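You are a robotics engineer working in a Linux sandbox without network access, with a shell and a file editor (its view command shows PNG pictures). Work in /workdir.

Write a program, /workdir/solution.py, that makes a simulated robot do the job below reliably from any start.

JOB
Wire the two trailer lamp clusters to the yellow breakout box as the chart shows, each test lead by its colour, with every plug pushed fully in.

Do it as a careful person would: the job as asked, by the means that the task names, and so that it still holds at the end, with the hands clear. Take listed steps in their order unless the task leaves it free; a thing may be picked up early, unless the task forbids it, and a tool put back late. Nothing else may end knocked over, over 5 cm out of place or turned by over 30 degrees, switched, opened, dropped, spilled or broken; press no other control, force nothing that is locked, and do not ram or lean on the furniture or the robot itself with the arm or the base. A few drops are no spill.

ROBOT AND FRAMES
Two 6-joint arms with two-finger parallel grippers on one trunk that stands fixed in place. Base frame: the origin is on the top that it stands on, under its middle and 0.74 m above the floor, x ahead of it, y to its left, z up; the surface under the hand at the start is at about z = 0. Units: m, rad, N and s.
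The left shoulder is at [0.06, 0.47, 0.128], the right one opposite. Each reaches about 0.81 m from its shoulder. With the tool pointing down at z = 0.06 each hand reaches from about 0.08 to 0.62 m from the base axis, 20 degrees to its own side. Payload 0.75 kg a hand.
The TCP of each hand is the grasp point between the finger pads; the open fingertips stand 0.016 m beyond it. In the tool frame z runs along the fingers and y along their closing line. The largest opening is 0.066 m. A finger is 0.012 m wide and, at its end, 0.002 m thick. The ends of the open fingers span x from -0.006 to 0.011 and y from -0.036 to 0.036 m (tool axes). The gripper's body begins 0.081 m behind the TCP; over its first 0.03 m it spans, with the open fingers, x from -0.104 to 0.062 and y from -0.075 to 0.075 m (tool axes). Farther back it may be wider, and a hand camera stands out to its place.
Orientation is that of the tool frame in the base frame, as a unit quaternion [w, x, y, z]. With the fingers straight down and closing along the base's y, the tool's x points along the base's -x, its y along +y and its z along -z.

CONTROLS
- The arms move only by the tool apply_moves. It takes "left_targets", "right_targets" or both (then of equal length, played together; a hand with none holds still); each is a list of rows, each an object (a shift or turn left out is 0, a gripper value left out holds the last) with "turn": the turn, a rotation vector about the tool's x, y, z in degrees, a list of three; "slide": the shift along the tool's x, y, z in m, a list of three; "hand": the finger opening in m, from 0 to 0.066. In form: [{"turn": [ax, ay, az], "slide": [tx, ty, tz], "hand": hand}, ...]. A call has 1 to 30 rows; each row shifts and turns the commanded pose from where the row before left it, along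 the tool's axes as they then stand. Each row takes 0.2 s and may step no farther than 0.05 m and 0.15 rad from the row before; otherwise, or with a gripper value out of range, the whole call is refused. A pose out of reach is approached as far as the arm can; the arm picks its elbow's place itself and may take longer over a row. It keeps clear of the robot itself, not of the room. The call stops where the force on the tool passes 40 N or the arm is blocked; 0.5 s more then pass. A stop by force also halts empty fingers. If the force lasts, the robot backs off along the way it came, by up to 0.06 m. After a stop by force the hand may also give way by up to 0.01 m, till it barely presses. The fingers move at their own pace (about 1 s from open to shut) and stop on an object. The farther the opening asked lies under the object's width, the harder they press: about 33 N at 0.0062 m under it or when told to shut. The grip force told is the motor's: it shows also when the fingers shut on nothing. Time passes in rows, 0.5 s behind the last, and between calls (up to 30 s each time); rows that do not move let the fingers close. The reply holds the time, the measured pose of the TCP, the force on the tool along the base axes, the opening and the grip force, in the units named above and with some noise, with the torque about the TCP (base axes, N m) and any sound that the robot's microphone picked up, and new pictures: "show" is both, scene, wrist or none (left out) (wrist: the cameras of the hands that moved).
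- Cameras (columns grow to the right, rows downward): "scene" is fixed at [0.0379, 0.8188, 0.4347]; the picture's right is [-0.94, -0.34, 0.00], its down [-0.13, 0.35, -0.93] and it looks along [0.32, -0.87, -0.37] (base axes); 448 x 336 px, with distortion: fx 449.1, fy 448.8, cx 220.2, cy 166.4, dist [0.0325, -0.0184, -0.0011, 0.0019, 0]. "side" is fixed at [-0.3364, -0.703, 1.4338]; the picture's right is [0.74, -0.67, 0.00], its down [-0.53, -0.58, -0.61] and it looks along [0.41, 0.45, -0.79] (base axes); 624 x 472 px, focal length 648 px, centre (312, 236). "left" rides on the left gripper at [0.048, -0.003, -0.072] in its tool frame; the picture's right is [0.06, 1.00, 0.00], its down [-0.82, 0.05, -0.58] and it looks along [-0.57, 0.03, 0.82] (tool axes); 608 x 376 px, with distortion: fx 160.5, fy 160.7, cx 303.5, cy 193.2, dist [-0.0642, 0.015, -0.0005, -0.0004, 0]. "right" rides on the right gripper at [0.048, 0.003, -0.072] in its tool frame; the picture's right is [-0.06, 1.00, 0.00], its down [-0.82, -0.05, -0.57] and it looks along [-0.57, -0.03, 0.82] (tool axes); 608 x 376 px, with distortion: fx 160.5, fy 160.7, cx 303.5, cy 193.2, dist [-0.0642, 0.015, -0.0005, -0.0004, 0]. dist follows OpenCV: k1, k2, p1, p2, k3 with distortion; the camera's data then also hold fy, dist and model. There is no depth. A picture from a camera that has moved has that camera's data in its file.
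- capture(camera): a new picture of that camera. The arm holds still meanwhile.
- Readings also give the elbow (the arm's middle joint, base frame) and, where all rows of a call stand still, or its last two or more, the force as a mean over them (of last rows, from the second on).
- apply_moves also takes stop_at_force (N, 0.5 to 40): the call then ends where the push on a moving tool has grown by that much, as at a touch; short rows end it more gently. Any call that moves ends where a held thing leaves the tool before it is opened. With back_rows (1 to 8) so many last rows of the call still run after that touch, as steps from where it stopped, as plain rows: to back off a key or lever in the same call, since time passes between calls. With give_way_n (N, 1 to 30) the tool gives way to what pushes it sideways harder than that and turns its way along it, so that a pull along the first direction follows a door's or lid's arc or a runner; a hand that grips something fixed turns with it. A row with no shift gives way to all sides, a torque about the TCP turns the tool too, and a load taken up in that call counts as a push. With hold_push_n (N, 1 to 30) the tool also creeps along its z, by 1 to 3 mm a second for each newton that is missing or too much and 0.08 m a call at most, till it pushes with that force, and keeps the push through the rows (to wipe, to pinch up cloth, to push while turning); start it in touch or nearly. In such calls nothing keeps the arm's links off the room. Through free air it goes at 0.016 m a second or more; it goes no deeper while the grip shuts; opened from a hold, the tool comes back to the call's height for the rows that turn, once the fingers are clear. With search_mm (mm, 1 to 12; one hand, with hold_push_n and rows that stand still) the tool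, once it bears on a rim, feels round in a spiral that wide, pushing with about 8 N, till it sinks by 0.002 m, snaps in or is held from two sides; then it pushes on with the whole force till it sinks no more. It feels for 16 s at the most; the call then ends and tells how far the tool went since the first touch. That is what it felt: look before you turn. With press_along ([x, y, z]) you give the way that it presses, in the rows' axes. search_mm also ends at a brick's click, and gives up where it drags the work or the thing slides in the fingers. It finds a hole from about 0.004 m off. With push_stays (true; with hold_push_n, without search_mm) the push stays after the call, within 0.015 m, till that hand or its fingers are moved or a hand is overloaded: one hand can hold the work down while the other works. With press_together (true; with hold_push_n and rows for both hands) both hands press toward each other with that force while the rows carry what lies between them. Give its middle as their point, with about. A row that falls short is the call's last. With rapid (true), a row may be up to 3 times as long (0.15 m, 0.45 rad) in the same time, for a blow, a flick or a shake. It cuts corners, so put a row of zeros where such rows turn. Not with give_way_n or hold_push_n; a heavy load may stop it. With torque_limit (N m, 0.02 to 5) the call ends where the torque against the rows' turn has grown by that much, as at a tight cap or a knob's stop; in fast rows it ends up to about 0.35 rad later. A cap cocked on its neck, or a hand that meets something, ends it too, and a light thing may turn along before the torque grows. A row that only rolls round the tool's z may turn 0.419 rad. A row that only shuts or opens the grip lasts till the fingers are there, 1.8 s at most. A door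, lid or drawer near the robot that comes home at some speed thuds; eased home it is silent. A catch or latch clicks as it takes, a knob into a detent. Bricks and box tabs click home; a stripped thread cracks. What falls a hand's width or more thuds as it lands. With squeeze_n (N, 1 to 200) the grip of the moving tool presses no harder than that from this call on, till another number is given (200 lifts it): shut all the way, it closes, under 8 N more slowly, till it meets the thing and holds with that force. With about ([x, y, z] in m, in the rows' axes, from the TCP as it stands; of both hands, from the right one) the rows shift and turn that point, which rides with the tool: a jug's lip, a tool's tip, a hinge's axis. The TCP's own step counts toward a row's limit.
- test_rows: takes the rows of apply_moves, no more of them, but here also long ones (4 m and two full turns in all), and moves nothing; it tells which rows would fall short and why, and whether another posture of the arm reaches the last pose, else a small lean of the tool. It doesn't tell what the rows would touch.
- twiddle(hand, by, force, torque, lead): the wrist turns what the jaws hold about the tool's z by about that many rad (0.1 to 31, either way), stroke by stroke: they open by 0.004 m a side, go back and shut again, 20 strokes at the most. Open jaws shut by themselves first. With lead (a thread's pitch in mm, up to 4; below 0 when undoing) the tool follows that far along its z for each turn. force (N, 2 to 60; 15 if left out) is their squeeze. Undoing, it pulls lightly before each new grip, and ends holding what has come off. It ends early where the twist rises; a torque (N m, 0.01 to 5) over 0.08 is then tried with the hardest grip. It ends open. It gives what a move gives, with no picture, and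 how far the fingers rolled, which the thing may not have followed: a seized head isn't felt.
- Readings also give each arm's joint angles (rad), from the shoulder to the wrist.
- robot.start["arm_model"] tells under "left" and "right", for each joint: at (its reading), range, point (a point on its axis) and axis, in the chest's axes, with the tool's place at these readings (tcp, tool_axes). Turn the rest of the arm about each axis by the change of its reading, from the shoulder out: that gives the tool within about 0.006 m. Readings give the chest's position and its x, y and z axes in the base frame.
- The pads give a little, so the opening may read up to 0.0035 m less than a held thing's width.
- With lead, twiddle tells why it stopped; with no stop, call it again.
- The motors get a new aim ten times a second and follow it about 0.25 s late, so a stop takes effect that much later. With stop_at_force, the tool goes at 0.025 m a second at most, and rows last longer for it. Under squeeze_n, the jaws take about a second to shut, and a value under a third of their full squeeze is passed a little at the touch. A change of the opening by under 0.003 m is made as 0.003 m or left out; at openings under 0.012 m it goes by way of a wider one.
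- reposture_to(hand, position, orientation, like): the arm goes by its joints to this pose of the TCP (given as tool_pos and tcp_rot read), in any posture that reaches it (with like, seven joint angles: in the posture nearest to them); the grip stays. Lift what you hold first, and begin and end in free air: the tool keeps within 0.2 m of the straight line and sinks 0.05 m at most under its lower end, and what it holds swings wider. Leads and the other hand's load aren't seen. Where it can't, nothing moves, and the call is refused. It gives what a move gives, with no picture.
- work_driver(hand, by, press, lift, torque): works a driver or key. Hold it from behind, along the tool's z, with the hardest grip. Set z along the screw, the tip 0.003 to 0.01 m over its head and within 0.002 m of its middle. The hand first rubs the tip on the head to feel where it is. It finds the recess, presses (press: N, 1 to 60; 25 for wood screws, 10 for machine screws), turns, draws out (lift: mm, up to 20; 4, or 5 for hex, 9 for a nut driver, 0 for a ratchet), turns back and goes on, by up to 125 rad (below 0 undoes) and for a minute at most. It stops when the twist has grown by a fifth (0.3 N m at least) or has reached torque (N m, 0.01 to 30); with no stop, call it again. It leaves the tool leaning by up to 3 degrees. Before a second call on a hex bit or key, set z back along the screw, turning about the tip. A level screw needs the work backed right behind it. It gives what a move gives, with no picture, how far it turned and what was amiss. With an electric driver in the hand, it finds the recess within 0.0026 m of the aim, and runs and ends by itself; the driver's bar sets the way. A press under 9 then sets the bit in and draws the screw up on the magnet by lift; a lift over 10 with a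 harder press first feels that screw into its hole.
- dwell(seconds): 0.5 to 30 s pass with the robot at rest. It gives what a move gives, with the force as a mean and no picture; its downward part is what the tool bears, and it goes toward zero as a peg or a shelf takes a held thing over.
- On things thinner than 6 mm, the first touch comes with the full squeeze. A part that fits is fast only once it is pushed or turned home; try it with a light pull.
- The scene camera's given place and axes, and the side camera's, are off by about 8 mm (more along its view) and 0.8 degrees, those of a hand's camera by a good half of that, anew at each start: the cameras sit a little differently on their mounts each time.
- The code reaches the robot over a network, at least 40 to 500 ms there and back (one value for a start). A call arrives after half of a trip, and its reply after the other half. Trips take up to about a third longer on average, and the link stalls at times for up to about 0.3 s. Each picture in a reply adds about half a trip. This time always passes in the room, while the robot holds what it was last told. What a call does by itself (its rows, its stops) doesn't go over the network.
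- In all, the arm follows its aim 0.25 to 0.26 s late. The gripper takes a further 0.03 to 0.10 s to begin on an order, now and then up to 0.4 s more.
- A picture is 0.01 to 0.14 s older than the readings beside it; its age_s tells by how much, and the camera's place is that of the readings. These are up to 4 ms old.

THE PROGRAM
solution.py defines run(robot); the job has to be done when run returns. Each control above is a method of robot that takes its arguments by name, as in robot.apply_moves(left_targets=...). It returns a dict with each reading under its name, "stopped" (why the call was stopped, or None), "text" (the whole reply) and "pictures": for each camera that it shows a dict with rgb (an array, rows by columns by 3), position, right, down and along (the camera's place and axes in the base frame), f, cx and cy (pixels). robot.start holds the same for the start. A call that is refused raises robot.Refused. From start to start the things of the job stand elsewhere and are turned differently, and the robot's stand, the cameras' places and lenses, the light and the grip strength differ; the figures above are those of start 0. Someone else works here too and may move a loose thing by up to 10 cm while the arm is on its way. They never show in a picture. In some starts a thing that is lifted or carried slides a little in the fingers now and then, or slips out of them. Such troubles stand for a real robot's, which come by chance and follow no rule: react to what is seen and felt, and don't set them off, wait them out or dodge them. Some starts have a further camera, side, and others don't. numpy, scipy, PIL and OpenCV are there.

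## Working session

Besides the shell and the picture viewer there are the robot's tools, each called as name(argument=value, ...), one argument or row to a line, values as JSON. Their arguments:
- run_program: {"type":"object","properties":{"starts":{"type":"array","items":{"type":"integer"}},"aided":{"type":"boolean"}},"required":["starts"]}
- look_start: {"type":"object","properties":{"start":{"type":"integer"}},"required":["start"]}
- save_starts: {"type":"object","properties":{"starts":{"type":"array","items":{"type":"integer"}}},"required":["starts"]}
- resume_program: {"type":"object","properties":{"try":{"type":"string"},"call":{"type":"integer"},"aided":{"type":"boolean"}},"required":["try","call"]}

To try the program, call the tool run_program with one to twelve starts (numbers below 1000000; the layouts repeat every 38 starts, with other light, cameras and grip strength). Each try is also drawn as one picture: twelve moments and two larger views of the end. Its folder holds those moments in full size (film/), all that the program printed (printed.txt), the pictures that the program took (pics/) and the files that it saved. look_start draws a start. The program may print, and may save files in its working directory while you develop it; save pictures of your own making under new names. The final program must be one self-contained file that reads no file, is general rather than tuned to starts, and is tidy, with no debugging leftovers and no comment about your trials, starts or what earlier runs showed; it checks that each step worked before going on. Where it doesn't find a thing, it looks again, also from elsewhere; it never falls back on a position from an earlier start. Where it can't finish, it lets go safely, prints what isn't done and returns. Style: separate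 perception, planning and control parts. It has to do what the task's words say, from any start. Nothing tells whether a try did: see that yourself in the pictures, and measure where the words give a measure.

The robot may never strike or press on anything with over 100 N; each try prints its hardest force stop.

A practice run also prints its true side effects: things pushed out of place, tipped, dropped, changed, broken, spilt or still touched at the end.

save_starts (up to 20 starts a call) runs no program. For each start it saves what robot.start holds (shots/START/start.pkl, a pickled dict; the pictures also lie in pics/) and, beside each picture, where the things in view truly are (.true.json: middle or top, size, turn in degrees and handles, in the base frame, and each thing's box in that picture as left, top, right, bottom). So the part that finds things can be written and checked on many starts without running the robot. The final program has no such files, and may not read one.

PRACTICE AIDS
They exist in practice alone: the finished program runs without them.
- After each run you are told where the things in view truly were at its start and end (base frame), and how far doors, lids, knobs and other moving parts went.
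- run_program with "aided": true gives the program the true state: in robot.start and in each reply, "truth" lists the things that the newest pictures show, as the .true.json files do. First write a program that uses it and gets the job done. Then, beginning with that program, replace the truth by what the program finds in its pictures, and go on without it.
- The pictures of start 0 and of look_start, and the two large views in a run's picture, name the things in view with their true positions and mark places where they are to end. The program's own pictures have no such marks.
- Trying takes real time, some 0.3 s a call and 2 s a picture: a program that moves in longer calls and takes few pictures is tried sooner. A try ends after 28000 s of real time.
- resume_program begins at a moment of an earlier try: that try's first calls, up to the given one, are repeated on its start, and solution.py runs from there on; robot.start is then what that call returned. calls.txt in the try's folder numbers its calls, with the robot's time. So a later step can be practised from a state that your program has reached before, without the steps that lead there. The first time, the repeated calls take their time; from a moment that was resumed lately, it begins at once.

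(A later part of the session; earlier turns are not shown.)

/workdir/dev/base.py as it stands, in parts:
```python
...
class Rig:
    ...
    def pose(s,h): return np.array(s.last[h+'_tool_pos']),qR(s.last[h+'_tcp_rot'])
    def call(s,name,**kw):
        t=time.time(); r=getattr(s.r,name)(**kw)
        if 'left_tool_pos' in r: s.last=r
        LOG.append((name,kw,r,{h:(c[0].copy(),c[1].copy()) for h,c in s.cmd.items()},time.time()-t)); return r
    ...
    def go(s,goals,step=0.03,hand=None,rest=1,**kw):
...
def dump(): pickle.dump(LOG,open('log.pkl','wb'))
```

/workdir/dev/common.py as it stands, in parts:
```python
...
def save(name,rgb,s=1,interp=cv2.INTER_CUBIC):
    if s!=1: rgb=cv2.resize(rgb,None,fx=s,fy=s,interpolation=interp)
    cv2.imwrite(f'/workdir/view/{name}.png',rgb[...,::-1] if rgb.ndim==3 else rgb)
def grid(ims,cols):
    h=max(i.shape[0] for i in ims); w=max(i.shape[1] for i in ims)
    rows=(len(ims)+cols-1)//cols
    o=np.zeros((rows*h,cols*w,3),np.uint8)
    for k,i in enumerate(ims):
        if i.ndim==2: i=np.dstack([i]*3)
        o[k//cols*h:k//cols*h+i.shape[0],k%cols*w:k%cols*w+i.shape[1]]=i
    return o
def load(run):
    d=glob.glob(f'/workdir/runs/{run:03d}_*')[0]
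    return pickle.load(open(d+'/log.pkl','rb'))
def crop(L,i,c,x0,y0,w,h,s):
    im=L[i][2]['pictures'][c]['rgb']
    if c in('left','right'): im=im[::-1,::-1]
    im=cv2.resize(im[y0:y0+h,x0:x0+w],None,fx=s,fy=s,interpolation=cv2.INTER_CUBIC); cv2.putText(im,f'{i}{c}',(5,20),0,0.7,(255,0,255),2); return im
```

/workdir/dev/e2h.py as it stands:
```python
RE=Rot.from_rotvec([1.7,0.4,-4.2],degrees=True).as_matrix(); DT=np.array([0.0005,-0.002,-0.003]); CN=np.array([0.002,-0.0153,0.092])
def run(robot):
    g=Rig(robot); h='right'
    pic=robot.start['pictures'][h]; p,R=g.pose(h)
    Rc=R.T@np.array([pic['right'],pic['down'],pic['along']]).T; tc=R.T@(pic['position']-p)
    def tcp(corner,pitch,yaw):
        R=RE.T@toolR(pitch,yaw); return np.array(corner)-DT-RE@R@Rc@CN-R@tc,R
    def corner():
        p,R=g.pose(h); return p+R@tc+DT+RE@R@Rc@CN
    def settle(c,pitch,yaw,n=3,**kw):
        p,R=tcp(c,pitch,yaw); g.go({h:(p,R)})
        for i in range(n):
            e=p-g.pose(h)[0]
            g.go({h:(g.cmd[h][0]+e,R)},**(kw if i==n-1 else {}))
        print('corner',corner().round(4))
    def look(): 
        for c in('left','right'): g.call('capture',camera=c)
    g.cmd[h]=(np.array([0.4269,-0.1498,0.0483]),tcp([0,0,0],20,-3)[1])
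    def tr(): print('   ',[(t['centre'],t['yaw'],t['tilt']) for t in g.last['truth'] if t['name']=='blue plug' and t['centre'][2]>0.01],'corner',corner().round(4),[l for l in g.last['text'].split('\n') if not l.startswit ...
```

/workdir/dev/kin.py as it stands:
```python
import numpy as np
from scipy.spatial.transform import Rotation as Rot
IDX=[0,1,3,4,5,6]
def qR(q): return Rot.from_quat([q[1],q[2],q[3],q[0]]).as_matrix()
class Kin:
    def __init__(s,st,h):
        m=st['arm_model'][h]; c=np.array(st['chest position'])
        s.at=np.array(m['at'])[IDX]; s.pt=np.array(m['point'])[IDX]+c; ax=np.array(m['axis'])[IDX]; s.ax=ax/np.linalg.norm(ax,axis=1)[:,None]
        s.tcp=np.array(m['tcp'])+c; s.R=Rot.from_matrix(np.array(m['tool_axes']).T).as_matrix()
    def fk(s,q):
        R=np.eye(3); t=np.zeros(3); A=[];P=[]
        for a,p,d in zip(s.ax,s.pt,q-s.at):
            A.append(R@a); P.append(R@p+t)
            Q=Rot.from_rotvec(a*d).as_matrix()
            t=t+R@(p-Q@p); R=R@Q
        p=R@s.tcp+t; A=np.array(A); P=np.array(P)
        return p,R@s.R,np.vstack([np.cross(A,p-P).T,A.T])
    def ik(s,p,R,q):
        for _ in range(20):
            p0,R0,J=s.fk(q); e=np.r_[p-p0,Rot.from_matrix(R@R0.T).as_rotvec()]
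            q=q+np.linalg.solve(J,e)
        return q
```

resume_program(
  try="004_start0",
  call=25,
  aided=true,
)

```text
start 0: the program ran to its end; ended at 44 s after 22 calls; force stops 0; side effects: none; picture: runs/005_start0/film.png
truly, at the start (base frame, m): yellow test lead middle [0.243, 0.127, 0.003]; yellow plug middle [0.369, 0.127, 0.007], turned -98.0 degrees; yellow plug middle [0.351, 0.086, 0.007], turned -97.0 degrees; blue test lead middle [0.259, -0.098, 0.003]; blue plug middle [0.38, -0.084, 0.007], turned -95.0 degrees; blue plug middle [0.375, -0.134, 0.007], turned -95.0 degrees; black test lead middle [0.286, 0.318, 0.003]; black plug middle [0.403, 0.349, 0.007], turned -87.0 degrees; black plug middle [0.405, 0.299, 0.007], turned -87.0 degrees; brown test lead middle [0.214, 0.238, 0.003]; brown plug middle [0.341, 0.246, 0.007], turned -87.0 degrees; brown plug middle [0.319, 0.197, 0.007], turned -94.0 degrees; red test lead middle [0.249, -0.199, 0.003]; red plug middle [0.369, -0.18, 0.007], turned -93.0 degrees; red plug middle [0.366, -0.23, 0.007], turned -93.0 degrees; green test lead middle [0.255, 0.07, 0.003]
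truly, at the end (base frame, m): yellow test lead middle [0.243, 0.127, 0.003]; yellow plug middle [0.369, 0.127, 0.007], turned -98.0 degrees; yellow plug middle [0.351, 0.086, 0.007], turned -97.0 degrees; blue test lead middle [0.297, -0.138, 0.004]; blue plug middle [0.38, -0.084, 0.007], turned -95.0 degrees; blue plug middle [0.436, -0.134, 0.007], turned -80.0 degrees; black test lead middle [0.286, 0.318, 0.003]; black plug middle [0.403, 0.349, 0.007], turned -87.0 degrees; black plug middle [0.405, 0.299, 0.007], turned -87.0 degrees; brown test lead middle [0.214, 0.238, 0.003]; brown plug middle [0.341, 0.246, 0.007], turned -87.0 degrees; brown plug middle [0.319, 0.197, 0.007], turned -94.0 degrees; red test lead middle [0.249, -0.199, 0.003]; red plug middle [0.369, -0.18, 0.007], turned -93.0 degrees; red plug middle [0.366, -0.23, 0.007], turned -93.0 degrees; green test lead middle [0.255, 0.07, 0.003]
 cmd [ 0.4529 -0.1501  0.0513] err mm [-12.7   5.   -1.6] deg [0.1 1.  0.5] F [-18.7, -12.4, 0.4] w 0.0117 None real 1.8
    [([0.441, -0.148, 0.037], -92.0, 89)] corner [ 0.4376 -0.1478  0.0327] []
8 right t 32.4 cmd [ 0.4559 -0.1503  0.0513] err mm [-15.4   6.4  -2.2] deg [-0.1  1.2  0.7] F [-20.2, -12.2, 0.7] w 0.0117 None real 1.9
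    [([0.441, -0.147, 0.036], -92.0, 88)] corner [ 0.4378 -0.1466  0.0322] []
9 right t 33.4 cmd [ 0.4589 -0.1504  0.0513] err mm [-18.2   8.2  -3. ] deg [-0.1  1.5  0.7] F [-21.0, -14.8, 1.1] w 0.0117 None real 1.8
    [([0.441, -0.145, 0.036], -92.0, 88)] corner [ 0.438  -0.1449  0.0314] []
10 right t 34.5 cmd [ 0.4619 -0.1506  0.0513] err mm [-21.   10.4  -4.4] deg [-0.1  1.7  0.9] F [-23.1, -14.6, 2.2] w 0.0117 None real 2.0
    [([0.442, -0.143, 0.034], -91.0, 88)] corner [ 0.4381 -0.1429  0.03  ] []
11 right t 35.6 cmd [ 0.4649 -0.1507  0.0513] err mm [-23.9  12.4  -5.2] deg [-0.1  2.   1. ] F [-26.7, -15.9, 1.2] w 0.0117 None real 2.1
    [([0.442, -0.141, 0.034], -91.0, 88)] corner [ 0.4381 -0.141   0.0292] []
12 right t 36.6 cmd [ 0.4679 -0.1509  0.0513] err mm [-26.7  14.1  -5.8] deg [-0.2  2.3  1.2] F [-28.2, -16.8, 1.6] w 0.0117 None real 1.8
    [([0.442, -0.14, 0.033], -91.0, 87)] corner [ 0.4383 -0.1395  0.0286] []
13 right t 37.7 cmd [ 0.4709 -0.151   0.0513] err mm [-29.2  16.3  -7. ] deg [-0.2  2.4  1.5] F [-30.0, -17.0, 2.9] w 0.0117 None real 1.9
    [([0.442, -0.138, 0.032], -91.0, 87)] corner [ 0.4388 -0.1374  0.0274] []
14 right t 38.7 cmd [ 0.4739 -0.1512  0.0513] err mm [-32.2  18.7  -8. ] deg [-0.4  2.7  1.7] F [-30.9, -16.7, 3.3] w 0.0117 None real 2.1
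    [([0.442, -0.135, 0.031], -91.0, 87)] corner [ 0.4387 -0.1352  0.0265] []
15 right t 39.8 cmd [ 0.4769 -0.1513  0.0513] err mm [-35.1  19.5  -8.2] deg [-0.4  2.9  1.8] F [-32.6, -17.0, 2.4] w 0.0117 None real 1.8
    [([0.442, -0.135, 0.031], -91.0, 87)] corner [ 0.4388 -0.1345  0.0263] []
18 right t 41.2 cmd [ 0.4689 -0.1509  0.0513] err mm [-27.1  20.3  -8.9] deg [-0.1  2.7  1.7] F [-8.0, 6.6, 3.9] w 0.0117 None real 2.0
    [([0.442, -0.134, 0.03], -91.0, 87)] corner [ 0.4388 -0.1332  0.0256] []
19 right t 42.5 cmd [ 0.4689 -0.1509  0.0513] err mm [-20.   16.7  -7.4] deg [0.4 1.7 0.5] F [-8.1, 2.0, -2.5] w 0.0196 None real 2.2
    [] corner [ 0.4462 -0.1368  0.027 ] []
20 right t 43.7 cmd [ 0.4489 -0.1509  0.0913] err mm [ 0.5  0.7 -7.3] deg [-0.3  0.7 -0.2] F [10.5, 10.5, -2.7] w 0.0197 None real 1.5
    [] corner [ 0.4468 -0.153   0.067 ] []
```

```bash
cd /workdir/dev; head -14 ../runs/005_start0/printed.txt | cut -c1-200; python3 -c "
from common import *
L=load(5)
save('a',grid([crop(L,i,'right',260,110,90,130,4) for i in (1,2,3,4,5,6,8,12,15,20)],5))
"
```

```text
1 right t 24.9 cmd [ 0.4349 -0.1492  0.0513] err mm [-2.3 -1.   1.5] deg [ 0.3  0.1 -0. ] F [-8.5, -8.4, 0.0] w 0.0117 None real 2.0
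    [([0.433, -0.153, 0.04], -92.0, 90)] corner [ 0.4302 -0.1529  0.0358] []
2 right t 26.0 cmd [ 0.4379 -0.1494  0.0513] err mm [-2.6 -0.6  1.1] deg [ 0.3  0.1 -0. ] F [-8.1, -8.6, -0.1] w 0.0117 None real 2.1
    [([0.436, -0.153, 0.04], -92.0, 90)] corner [ 0.4329 -0.1527  0.0354] []
3 right t 27.1 cmd [ 0.4409 -0.1495  0.0513] err mm [-2.4 -0.6  1.8] deg [ 0.3 -0.1 -0. ] F [-10.2, -9.7, -0.4] w 0.0117 None real 2.2
    [([0.44, -0.153, 0.041], -92.0, 90)] corner [ 0.4361 -0.1529  0.0361] []
4 right t 28.1 cmd [ 0.4439 -0.1497  0.0513] err mm [-3.9  0.5  0.9] deg [0.2 0.2 0. ] F [-10.8, -10.1, -0.1] w 0.0117 None real 1.9
    [([0.441, -0.152, 0.04], -92.0, 89)] corner [ 0.4376 -0.152   0.0352] []
5 right t 29.2 cmd [ 0.4469 -0.1498  0.0513] err mm [-6.8  2.1  0.1] deg [0.2 0.5 0.2] F [-13.9, -12.0, 1.3] w 0.0117 None real 2.0
    [([0.441, -0.151, 0.039], -92.0, 89)] corner [ 0.4376 -0.1504  0.0344] []
6 right t 30.2 cmd [ 0.4499 -0.15    0.0513] err mm [-9.7  3.2 -0.7] deg [0.  0.8 0.2] F [-14.4, -11.6, 0.1] w 0.0117 None real 1.9
    [([0.441, -0.15, 0.038], -92.0, 89)] corner [ 0.4376 -0.1495  0.0336] []
7 right t 31.3 cmd [ 0.4529 -0.1501  0.0513] err mm [-12.7   5.   -1.6] deg [0.1 1.  0.5] F [-18.7, -12.4, 0.4] w 0.0117 None real 1.8
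    [([0.441, -0.148, 0.037], -92.0, 89)] corner [ 0.4376 -0.1478  0.0327] []
```

View /workdir/view/a.png

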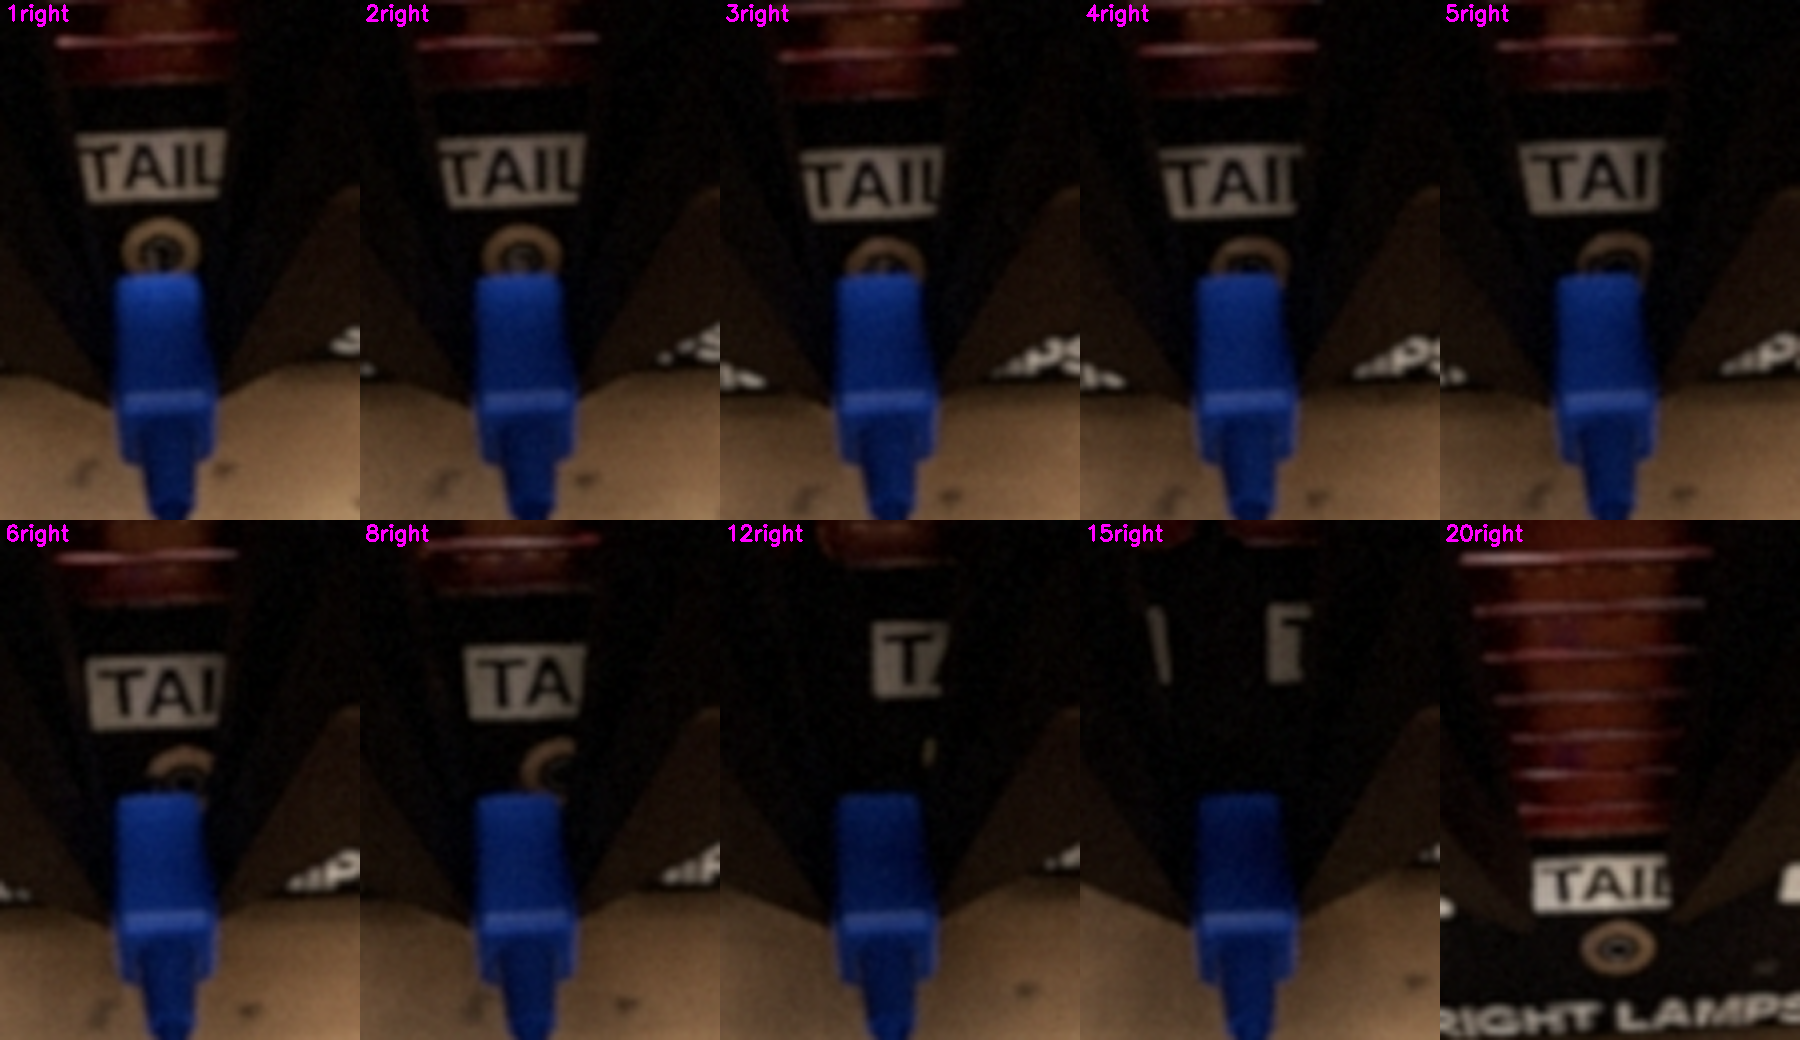

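```bash
cd /workdir/dev; python3 -c "
from common import *
from kin import *
np.set_printoptions(precision=2,suppress=True,linewidth=200)
L0=load(4); L=L0[1:]+load(5)[1:]
h='right'
K=Kin(L0[0][2],h); D=[];T=[];W=[];JJ=[]
for i,e in enumerate(L):
    if e[0]!='apply_moves': continue
    r=e[2]; q=np.array(r[h+'_joint angles'])[IDX]; p,R,J=K.fk(q)
    pm,Rm=np.array(r[h+'_tool_pos']),qR(r[h+'_tcp_rot'])
    qm=K.ik(pm,Rm,q); qc=K.ik(*e[3][h],q)
    w=np.r_[r.get(h+'_mean force',r[h+'_force']),r[h+'_torque']]
    tau=-J.T@w
    Kp=np.array([80,80,80,10,10,10.])
    print(i+1,'dq mrad',(qc-qm)*1e3,'tau',tau,'w',w, 'tau3',-J[:3].T@w[:3])
    D.append(qc-qm);T.append(tau)
print(J)
"
```

```text
1 dq mrad [ 0.23  9.91  6.36 -4.43 -3.29  4.23] tau [ 0.35  2.08  1.59  0.31  0.02 -0.03] w [ 1.1   0.4   5.   -0.18  0.19 -0.1 ] tau3 [ 0.25  2.34  1.85  0.4   0.28 -0.  ]
2 dq mrad [ 0.97  9.86  5.11 -6.39 -2.65  5.64] tau [ 0.04  1.44  1.1   0.1  -0.01 -0.03] w [ 0.4   0.6   3.6  -0.15  0.21 -0.09] tau3 [-0.05  1.68  1.34  0.21  0.23 -0.  ]
3 dq mrad [ 1.11  8.49  5.82 -2.66 -4.35  6.32] tau [-0.6   2.02  2.08  0.04  0.5  -0.04] w [ 0.8   3.1   4.4  -0.14  0.2  -0.1 ] tau3 [-0.7   2.25  2.31  0.16  0.73  0.  ]
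4 dq mrad [ 0.7   9.15  5.99 -2.88 -5.57  4.41] tau [-0.13  2.2   1.76  0.19  0.14 -0.04] w [ 0.6   1.5   5.1  -0.22  0.16 -0.13] tau3 [-0.26  2.48  2.03  0.26  0.43  0.  ]
5 dq mrad [ 1.16  8.29  9.   -2.75 -9.54  3.85] tau [-0.09  1.91  1.79  0.12  0.29 -0.09] w [ 1.1   2.    4.2  -0.15  0.17 -0.16] tau3 [-0.25  2.13  2.01  0.25  0.53  0.  ]
6 dq mrad [ 2.31  8.34  9.24 -3.01 -9.41  5.18] tau [ 0.31  1.89  1.47  0.26  0.05 -0.04] w [ 1.2   0.7   4.4  -0.18  0.16 -0.12] tau3 [ 0.19  2.13  1.71  0.35  0.3  -0.  ]
7 dq mrad [ 1.27  8.95  3.74 -2.9  -7.46  5.01] tau [ 0.32  1.4   0.19  0.11 -0.58 -0.02] w [-1.   -1.8   4.   -0.19  0.14 -0.1 ] tau3 [ 0.22  1.63  0.43  0.17 -0.33 -0.  ]
8 dq mrad [ 1.52  7.7   9.13 -5.45 -9.29  7.88] tau [-0.06  1.71  1.46  0.1   0.15 -0.07] w [ 0.8   1.5   3.9  -0.17  0.19 -0.14] tau3 [-0.2   1.96  1.71  0.23  0.41  0.  ]
9 dq mrad [ 0.78  8.25  8.92 -3.01 -9.52  3.7 ] tau [-0.07  2.04  1.95  0.21  0.36 -0.04] w [ 1.5   2.2   4.3  -0.16  0.15 -0.11] tau3 [-0.18  2.26  2.17  0.3   0.59  0.  ]
10 dq mrad [ 1.24  9.05  9.28 -4.62 -8.19  7.21] tau [ 0.15  2.29  1.77  0.24  0.1  -0.06] w [ 1.1   1.2   5.2  -0.21  0.18 -0.15] tau3 [-0.    2.57  2.05  0.34  0.39  0.  ]
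11 dq mrad [ -1.45  16.03  12.32  -1.92 -18.69   6.25] tau [-0.55  5.09  3.21  0.31 -0.06 -0.04] w [-0.7   1.7  12.   -0.44  0.3  -0.22] tau3 [-0.77  5.63  3.75  0.43  0.5   0.  ]
14 dq mrad [-1.24  7.27  6.99  3.38 -4.79  4.38] tau [-0.37  2.78  3.72  0.53  1.36  0.04] w [ 4.1   5.6   4.5  -0.05  0.    0.02] tau3 [-0.35  2.82  3.76  0.49  1.39  0.  ]
15 dq mrad [  3.43   9.17   4.31   1.13 -10.74   3.31] tau [-0.07  2.83  2.65  0.35  0.39  0.02] w [ 2.21  2.95  6.23 -0.31  0.29 -0.11] tau3 [-0.18  3.25  3.07  0.46  0.8   0.  ]
16 dq mrad [  2.84 -11.45 -16.    -5.35   7.56   4.  ] tau [-0.36 -3.02 -1.7  -0.37  0.25  0.02] w [-0.1   0.7  -7.3   0.21 -0.16  0.1 ] tau3 [-0.26 -3.28 -1.96 -0.42 -0.03  0.  ]
19 dq mrad [  3.95  15.72 -17.68  -1.75   3.17   0.38] tau [ 0.96 -0.59 -3.99 -0.08 -2.63  0.06] w [-8.2  -9.6   1.2  -0.24  0.04 -0.03] tau3 [ 0.93 -0.38 -3.78 -0.19 -2.41 -0.  ]
20 dq mrad [  3.88  11.99 -13.41  -2.11   2.96   2.64] tau [ 0.54 -0.86 -4.02 -0.29 -2.28  0.03] w [-8.7  -9.2   0.    0.08 -0.12  0.06] tau3 [ 0.6  -1.   -4.16 -0.34 -2.42 -0.  ]
21 dq mrad [ 3.68  8.44 -8.51 -1.63  4.34  2.13] tau [ 0.39 -0.98 -2.99 -0.18 -1.57  0.08] w [-5.8  -6.4  -0.8   0.06 -0.07  0.11] tau3 [ 0.5  -1.07 -3.08 -0.24 -1.69 -0.  ]
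22 dq mrad [ 3.47  3.51 -0.85 -2.38  1.72  3.16] tau [0.06 0.95 1.9  0.27 0.78 0.  ] w [ 3.7   3.2   1.5  -0.14  0.09 -0.05] tau3 [0.01 1.11 2.06 0.27 0.96 0.  ]
23 dq mrad [ 2.94 -2.34  5.79 -3.11 -2.21  1.75] tau [-0.18  1.27  2.96  0.3   1.34 -0.02] w [ 5.7   5.7   1.8  -0.18  0.16 -0.09] tau3 [-0.27  1.51  3.21  0.34  1.59  0.  ]
26 dq mrad [ -0.42  10.94 -12.29  -3.97   4.86  -0.9 ] tau [ 0.26 -0.63 -3.62 -0.25 -1.98  0.08] w [-8.5  -8.4   0.    0.16 -0.22  0.15] tau3 [ 0.41 -0.9  -3.88 -0.36 -2.27 -0.  ]
27 dq mrad [ -1.41  10.21 -12.63  -3.49   5.55  -2.43] tau [ 0.52 -0.69 -3.61 -0.19 -2.01  0.06] w [-8.1  -8.6  -0.1   0.15 -0.2   0.12] tau3 [ 0.64 -0.94 -3.86 -0.28 -2.27 -0.  ]
28 dq mrad [ -1.71  11.33 -12.45  -1.69   5.29  -3.53] tau [ 0.31 -0.98 -4.39 -0.38 -2.41  0.03] w [-10.2   -9.7   -0.4    0.17  -0.21   0.1 ] tau3 [ 0.41 -1.25 -4.66 -0.45 -2.68 -0.  ]
29 dq mrad [ -5.05   9.03 -11.03  -3.76   1.58  -3.22] tau [ 0.29 -0.98 -4.6  -0.4  -2.6   0.03] w [-10.8  -10.1   -0.1    0.12  -0.16   0.08] tau3 [ 0.37 -1.17 -4.79 -0.47 -2.81 -0.  ]
30 dq mrad [-10.21   8.68 -11.86  -9.14  -2.06  -3.03] tau [-0.01 -0.54 -5.27 -0.52 -3.18  0.05] w [-13.9  -12.     1.3    0.11  -0.19   0.1 ] tau3 [ 0.09 -0.75 -5.48 -0.62 -3.4  -0.  ]
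31 dq mrad [-15.72   9.46 -15.24 -10.15  -4.82  -5.9 ] tau [-0.32 -1.21 -5.71 -0.66 -3.26  0.05] w [-14.4  -11.6    0.1    0.07  -0.17   0.08] tau3 [-0.24 -1.37 -5.87 -0.76 -3.43 -0.  ]
32 dq mrad [-21.24  10.47 -19.32 -14.07  -3.61  -5.84] tau [-1.36 -1.33 -6.73 -1.17 -3.84 -0.04] w [-18.7  -12.4    0.4    0.11  -0.16   0.  ] tau3 [-1.36 -1.52 -6.92 -1.21 -4.01 -0.  ]
33 dq mrad [-26.58  10.63 -20.83 -15.94  -7.42  -5.81] tau [-1.96 -1.38 -7.02 -1.34 -4.06  0.01] w [-20.2  -12.2    0.7    0.02  -0.1    0.02] tau3 [-1.94 -1.46 -7.11 -1.4  -4.14 -0.  ]
34 dq mrad [-32.49  10.29 -22.31 -18.14  -9.72 -10.48] tau [-1.3  -1.35 -7.64 -1.14 -4.55  0.03] w [-21.   -14.8    1.1    0.    -0.15   0.04] tau3 [-1.26 -1.45 -7.74 -1.25 -4.64 -0.  ]
35 dq mrad [-38.61   8.75 -23.95 -20.4  -10.22 -11.73] tau [-2.03 -0.96 -7.73 -1.42 -4.73 -0.03] w [-23.1  -14.6    2.2    0.02  -0.13  -0.02] tau3 [-2.05 -1.06 -7.83 -1.48 -4.81 -0.  ]
36 dq mrad [-44.1    7.69 -23.65 -25.44 -14.47 -12.12] tau [-2.82 -1.79 -9.14 -1.77 -5.41  0.02] w [-26.7  -15.9    1.2   -0.03  -0.11   0.01] tau3 [-2.81 -1.84 -9.2  -1.86 -5.45 -0.  ]
37 dq mrad [-49.38   8.47 -26.3  -28.08 -16.03 -12.05] tau [-2.97 -1.76 -9.56 -1.86 -5.75 -0.01] w [-28.2  -16.8    1.6   -0.05  -0.1   -0.02] tau3 [-2.99 -1.79 -9.59 -1.95 -5.76 -0.  ]
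38 dq mrad [-55.59   7.09 -27.91 -28.28 -15.61 -14.63] tau [-3.59 -1.28 -9.61 -2.01 -5.94  0.02] w [-30.   -17.     2.9   -0.06  -0.1    0.  ] tau3 [-3.59 -1.31 -9.63 -2.11 -5.95 -0.  ]
39 dq mrad [-62.05   4.63 -25.96 -31.76 -21.73 -14.62] tau [-4.07 -1.17 -9.62 -2.16 -6.02  0.04] w [-30.9  -16.7    3.3   -0.06  -0.04   0.02] tau3 [-4.05 -1.16 -9.61 -2.23 -6.   -0.  ]
40 dq mrad [-66.82   8.58 -33.07 -31.96 -21.04 -17.85] tau [ -4.51  -1.83 -10.4   -2.36  -6.37   0.02] w [-32.6  -17.     2.4   -0.14  -0.03  -0.02] tau3 [ -4.53  -1.74 -10.32  -2.46  -6.28  -0.  ]
43 dq mrad [-55.79 -10.08  -3.87 -38.03 -23.67  -3.76] tau [-4.97  1.46  0.53 -1.75 -0.15 -0.19] w [-8.    6.6   3.9  -0.2   0.47 -0.27] tau3 [-5.24  1.93  1.   -1.45  0.35  0.  ]
44 dq mrad [-44.03  -7.97  -6.17 -23.85  -7.68 -23.8 ] tau [-3.54 -1.09 -1.8  -1.15 -0.73 -0.24] w [-8.71  2.48 -1.43 -0.28 -0.29 -0.35] tau3 [-3.89 -1.09 -1.8  -1.37 -0.59  0.  ]
45 dq mrad [  1.95 -17.93   6.19  -6.96  -0.02   1.76] tau [-0.75 -0.44  3.75  0.03  3.05 -0.07] w [10.5  10.5  -2.7   0.29 -0.09  0.03] tau3 [-0.72 -0.71  3.48  0.15  2.77  0.  ]
[[-0.32 -0.03 -0.21 -0.13 -0.11  0.  ]
 [ 0.39 -0.03 -0.21  0.1  -0.16 -0.  ]
 [ 0.   -0.5  -0.32 -0.05 -0.04  0.  ]
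 [ 0.   -0.71 -0.71  0.66 -0.75  0.34]
 [ 0.    0.7   0.7   0.67  0.59 -0.02]
 [ 1.    0.    0.   -0.35 -0.28 -0.94]]
```

```bash
cd /workdir; cat > dev/e4.py <<'E'
    try:
        d=np.array([1,-0.05,0])
        g.go({h:(g.cmd[h][0]+d*0.012+[0,0.000,0.002],g.cmd[h][1])},show='wrist'); tr()
        r=g.call('apply_moves',right_targets=[{},{},{}],hold_push_n=25,search_mm=5,press_along=list(map(float,g.cmd[h][1].T@d)),show='wrist'); print(r['text']); tr()
        look(); tr()
        r=g.call('apply_moves',right_targets=[{},{},{}],show='wrist'); print(r['text']); tr()
        r=g.call('apply_moves',right_targets=[{'hand':0.02},{},{}],show='wrist'); print(r['text']); tr()
        g.cmd[h]=g.pose(h)
        g.go({h:(g.cmd[h][0]+[-0.02,0,0.04],g.cmd[h][1])},show='wrist'); tr()
        look()
    finally: dump()
E
cat dev/base.py dev/e2h.py dev/e4.py > solution.py
```

```text
(no output)
```

resume_program(
  try="004_start0",
  call=25,
  aided=true,
)

```text
start 0: the program ran to its end; ended at 44 s after 9 calls; force stops 0; side effects: none; picture: runs/006_start0/film.png
truly, at the start (base frame, m): yellow test lead middle [0.243, 0.127, 0.003]; yellow plug middle [0.369, 0.127, 0.007], turned -98.0 degrees; yellow plug middle [0.351, 0.086, 0.007], turned -97.0 degrees; blue test lead middle [0.259, -0.098, 0.003]; blue plug middle [0.38, -0.084, 0.007], turned -95.0 degrees; blue plug middle [0.375, -0.134, 0.007], turned -95.0 degrees; black test lead middle [0.286, 0.318, 0.003]; black plug middle [0.403, 0.349, 0.007], turned -87.0 degrees; black plug middle [0.405, 0.299, 0.007], turned -87.0 degrees; brown test lead middle [0.214, 0.238, 0.003]; brown plug middle [0.341, 0.246, 0.007], turned -87.0 degrees; brown plug middle [0.319, 0.197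, 0.007], turned -94.0 degrees; red test lead middle [0.249, -0.199, 0.003]; red plug middle [0.369, -0.18, 0.007], turned -93.0 degrees; red plug middle [0.366, -0.23, 0.007], turned -93.0 degrees; green test lead middle [0.255, 0.07, 0.003]
truly, at the end (base frame, m): yellow test lead middle [0.243, 0.127, 0.003]; yellow plug middle [0.369, 0.127, 0.007], turned -98.0 degrees; yellow plug middle [0.351, 0.086, 0.007], turned -97.0 degrees; blue test lead middle [0.317, -0.164, 0.008]; blue plug middle [0.383, -0.082, 0.007], turned -75.0 degrees; blue plug middle [0.452, -0.133, 0.008], turned -69.0 degrees; black test lead middle [0.286, 0.318, 0.003]; black plug middle [0.403, 0.349, 0.007], turned -87.0 degrees; black plug middle [0.405, 0.299, 0.007], turned -87.0 degrees; brown test lead middle [0.214, 0.238, 0.003]; brown plug middle [0.341, 0.246, 0.007], turned -87.0 degrees; brown plug middle [0.319, 0.197, 0.007], turned -94.0 degrees; red test lead middle [0.249, -0.199, 0.003]; red plug middle [0.369, -0.18, 0.007], turned -93.0 degrees; red plug middle [0.366, -0.23, 0.007], turned -93.0 degrees; green test lead middle [0.255, 0.07, 0.003]
 tool went since the first touch: [0.0371, -0.001, 0.0112]', 'stopped in row 3 (right hand): it sank and bears again, or is held from two sides; the commanded pose is now the measured one']
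    [([0.476, -0.152, 0.049], -87.0, 92)] corner [ 0.4742 -0.1523  0.0448] ['the right tool went since the first touch: [0.0371, -0.001, 0.0112]', 'stopped in row 3 (right hand): it sank and bears again, or is held from two sides; the commanded pose is now the measured one']
time_s: 41.3
left_tool_pos: [0.3899, 0.0415, 0.0589]
left_tcp_rot: [0.261, 0.603, 0.721, -0.218]
left_force: [0.4, -0.2, -1.0]
left_mean force: [0.37, -0.49, -0.74]
left_torque: [-0.1, -0.11, 0.19]
left_gripper_width: 0.066
left_finger_force: 0.0
left_joint angles: [0.778, 0.431, 0.0, 1.716, 0.798, 0.541, -1.218]
left_elbow: [0.188, 0.344, 0.3761]
right_tool_pos: [0.4773, -0.1492, 0.0611]
right_tcp_rot: [0.146, -0.054, 0.988, -0.002]
right_force: [6.9, 6.7, 0.7]
right_mean force: [5.98, 5.65, 0.96]
right_torque: [-0.14, 0.19, -0.02]
right_gripper_width: 0.0117
right_finger_force: 33.0
right_joint angles: [0.724, 0.517, 0.0, 1.419, -0.22, 0.988, 0.717]
right_elbow: [0.2101, -0.3372, 0.359]
right joints allow a turn about the tool's z of: [2.269, -3.665]
chest position: [0.0, -0.0001, 0.1281]
chest axes: [[1.0, 0.0, 0.0], [0.0, 1.0, 0.0], [0.0, 0.0, 1.0]]
    [([0.476, -0.152, 0.049], -87.0, 92)] corner [ 0.4742 -0.1522  0.0447] []
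time_s: 42.8
left_tool_pos: [0.3898, 0.0415, 0.0589]
left_tcp_rot: [0.261, 0.603, 0.721, -0.218]
left_force: [-1.0, 0.9, -1.3]
left_mean force: [-0.12, 0.09, -0.57]
left_torque: [-0.07, -0.11, 0.16]
left_gripper_width: 0.066
left_finger_force: 0.0
left_joint angles: [0.778, 0.431, 0.0, 1.716, 0.798, 0.543, -1.218]
left_elbow: [0.188, 0.344, 0.3761]
right_tool_pos: [0.4761, -0.149, 0.0608]
right_tcp_rot: [0.145, -0.054, 0.988, -0.002]
right_force: [-4.0, -2.8, -1.7]
right_mean force: [-1.23, -0.88, -1.2]
right_torque: [0.11, -0.24, 0.06]
right_gripper_width: 0.0197
right_finger_force: 0.1
right_joint angles: [0.726, 0.517, 0.0, 1.419, -0.218, 0.991, 0.716]
right_elbow: [0.2101, -0.3372, 0.359]
right joints allow a turn about the tool's z of: [2.269, -3.665]
chest position: [0.0, -0.0001, 0.1281]
chest axes: [[1.0, 0.0, 0.0], [0.0, 1.0, 0.0], [0.0, 0.0, 1.0]]
    [] corner [ 0.473  -0.152   0.0444] []
7 right t 44.0 cmd [ 0.4561 -0.149   0.1008] err mm [ 2.2 -0.8 -7.1] deg [-0.6  0.4  0.1] F [12.7, 11.6, -2.0] w 0.0197 None real 1.2
    [] corner [ 0.455  -0.1529  0.0773] []
```

```bash
cd /workdir; grep -v -e '^left' -e '^chest' -e elbow -e 'joints allow' runs/006_start0/printed.txt | cut -c1-500
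```

```text
1 right t 24.9 cmd [ 0.4389 -0.1504  0.0503] err mm [-2.7 -1.   1.4] deg [ 0.3  0.1 -0. ] F [-8.2, -9.6, -0.1] w 0.0117 None real 2.0
    [([0.437, -0.155, 0.039], -92.0, 90)] corner [ 0.4337 -0.1546  0.0349] []
time_s: 39.7
right_tool_pos: [0.4773, -0.1493, 0.0612]
right_tcp_rot: [0.146, -0.054, 0.988, -0.002]
right_force: [8.3, 6.2, 1.0]
right_mean force: [-19.41, -3.1, -1.66]
right_torque: [-0.19, 0.2, -0.02]
right_gripper_width: 0.0117
right_finger_force: 33.3
right_joint angles: [0.724, 0.517, 0.0, 1.419, -0.22, 0.988, 0.717]
the right tool went since the first touch: [0.0371, -0.001, 0.0112]
stopped in row 3 (right hand): it sank and bears again, or is held from two sides; the commanded pose is now the measured one
    [([0.476, -0.152, 0.049], -87.0, 92)] corner [ 0.4742 -0.1523  0.0448] ['the right tool went since the first touch: [0.0371, -0.001, 0.0112]', 'stopped in row 3 (right hand): it sank and bears again, or is held from two sides; the commanded pose is now the measured one']
    [([0.476, -0.152, 0.049], -87.0, 92)] corner [ 0.4742 -0.1523  0.0448] ['the right tool went since the first touch: [0.0371, -0.001, 0.0112]', 'stopped in row 3 (right hand): it sank and bears again, or is held from two sides; the commanded pose is now the measured one']
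time_s: 41.3
right_tool_pos: [0.4773, -0.1492, 0.0611]
right_tcp_rot: [0.146, -0.054, 0.988, -0.002]
right_force: [6.9, 6.7, 0.7]
right_mean force: [5.98, 5.65, 0.96]
right_torque: [-0.14, 0.19, -0.02]
right_gripper_width: 0.0117
right_finger_force: 33.0
right_joint angles: [0.724, 0.517, 0.0, 1.419, -0.22, 0.988, 0.717]
    [([0.476, -0.152, 0.049], -87.0, 92)] corner [ 0.4742 -0.1522  0.0447] []
time_s: 42.8
right_tool_pos: [0.4761, -0.149, 0.0608]
right_tcp_rot: [0.145, -0.054, 0.988, -0.002]
right_force: [-4.0, -2.8, -1.7]
right_mean force: [-1.23, -0.88, -1.2]
right_torque: [0.11, -0.24, 0.06]
right_gripper_width: 0.0197
right_finger_force: 0.1
right_joint angles: [0.726, 0.517, 0.0, 1.419, -0.218, 0.991, 0.716]
    [] corner [ 0.473  -0.152   0.0444] []
7 right t 44.0 cmd [ 0.4561 -0.149   0.1008] err mm [ 2.2 -0.8 -7.1] deg [-0.6  0.4  0.1] F [12.7, 11.6, -2.0] w 0.0197 None real 1.2
    [] corner [ 0.455  -0.1529  0.0773] []
```

```bash
cd /workdir/dev; ls ../runs/006_start0/film; python3 -c "
from common import *
L=load(6)
save('a',grid([crop(L,i,'right',200,90,208,200,3) for i in (1,2,9)]+[crop(L,i,'left',200,90,208,200,3) for i in (3,8)],3))
"
```

```text
00_24s.png
01_24s.png
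02_24s.png
03_40s.png
04_40s.png
05_40s.png
06_40s.png
07_40s.png
08_40s.png
09_44s.png
10_44s.png
11_44s.png
```

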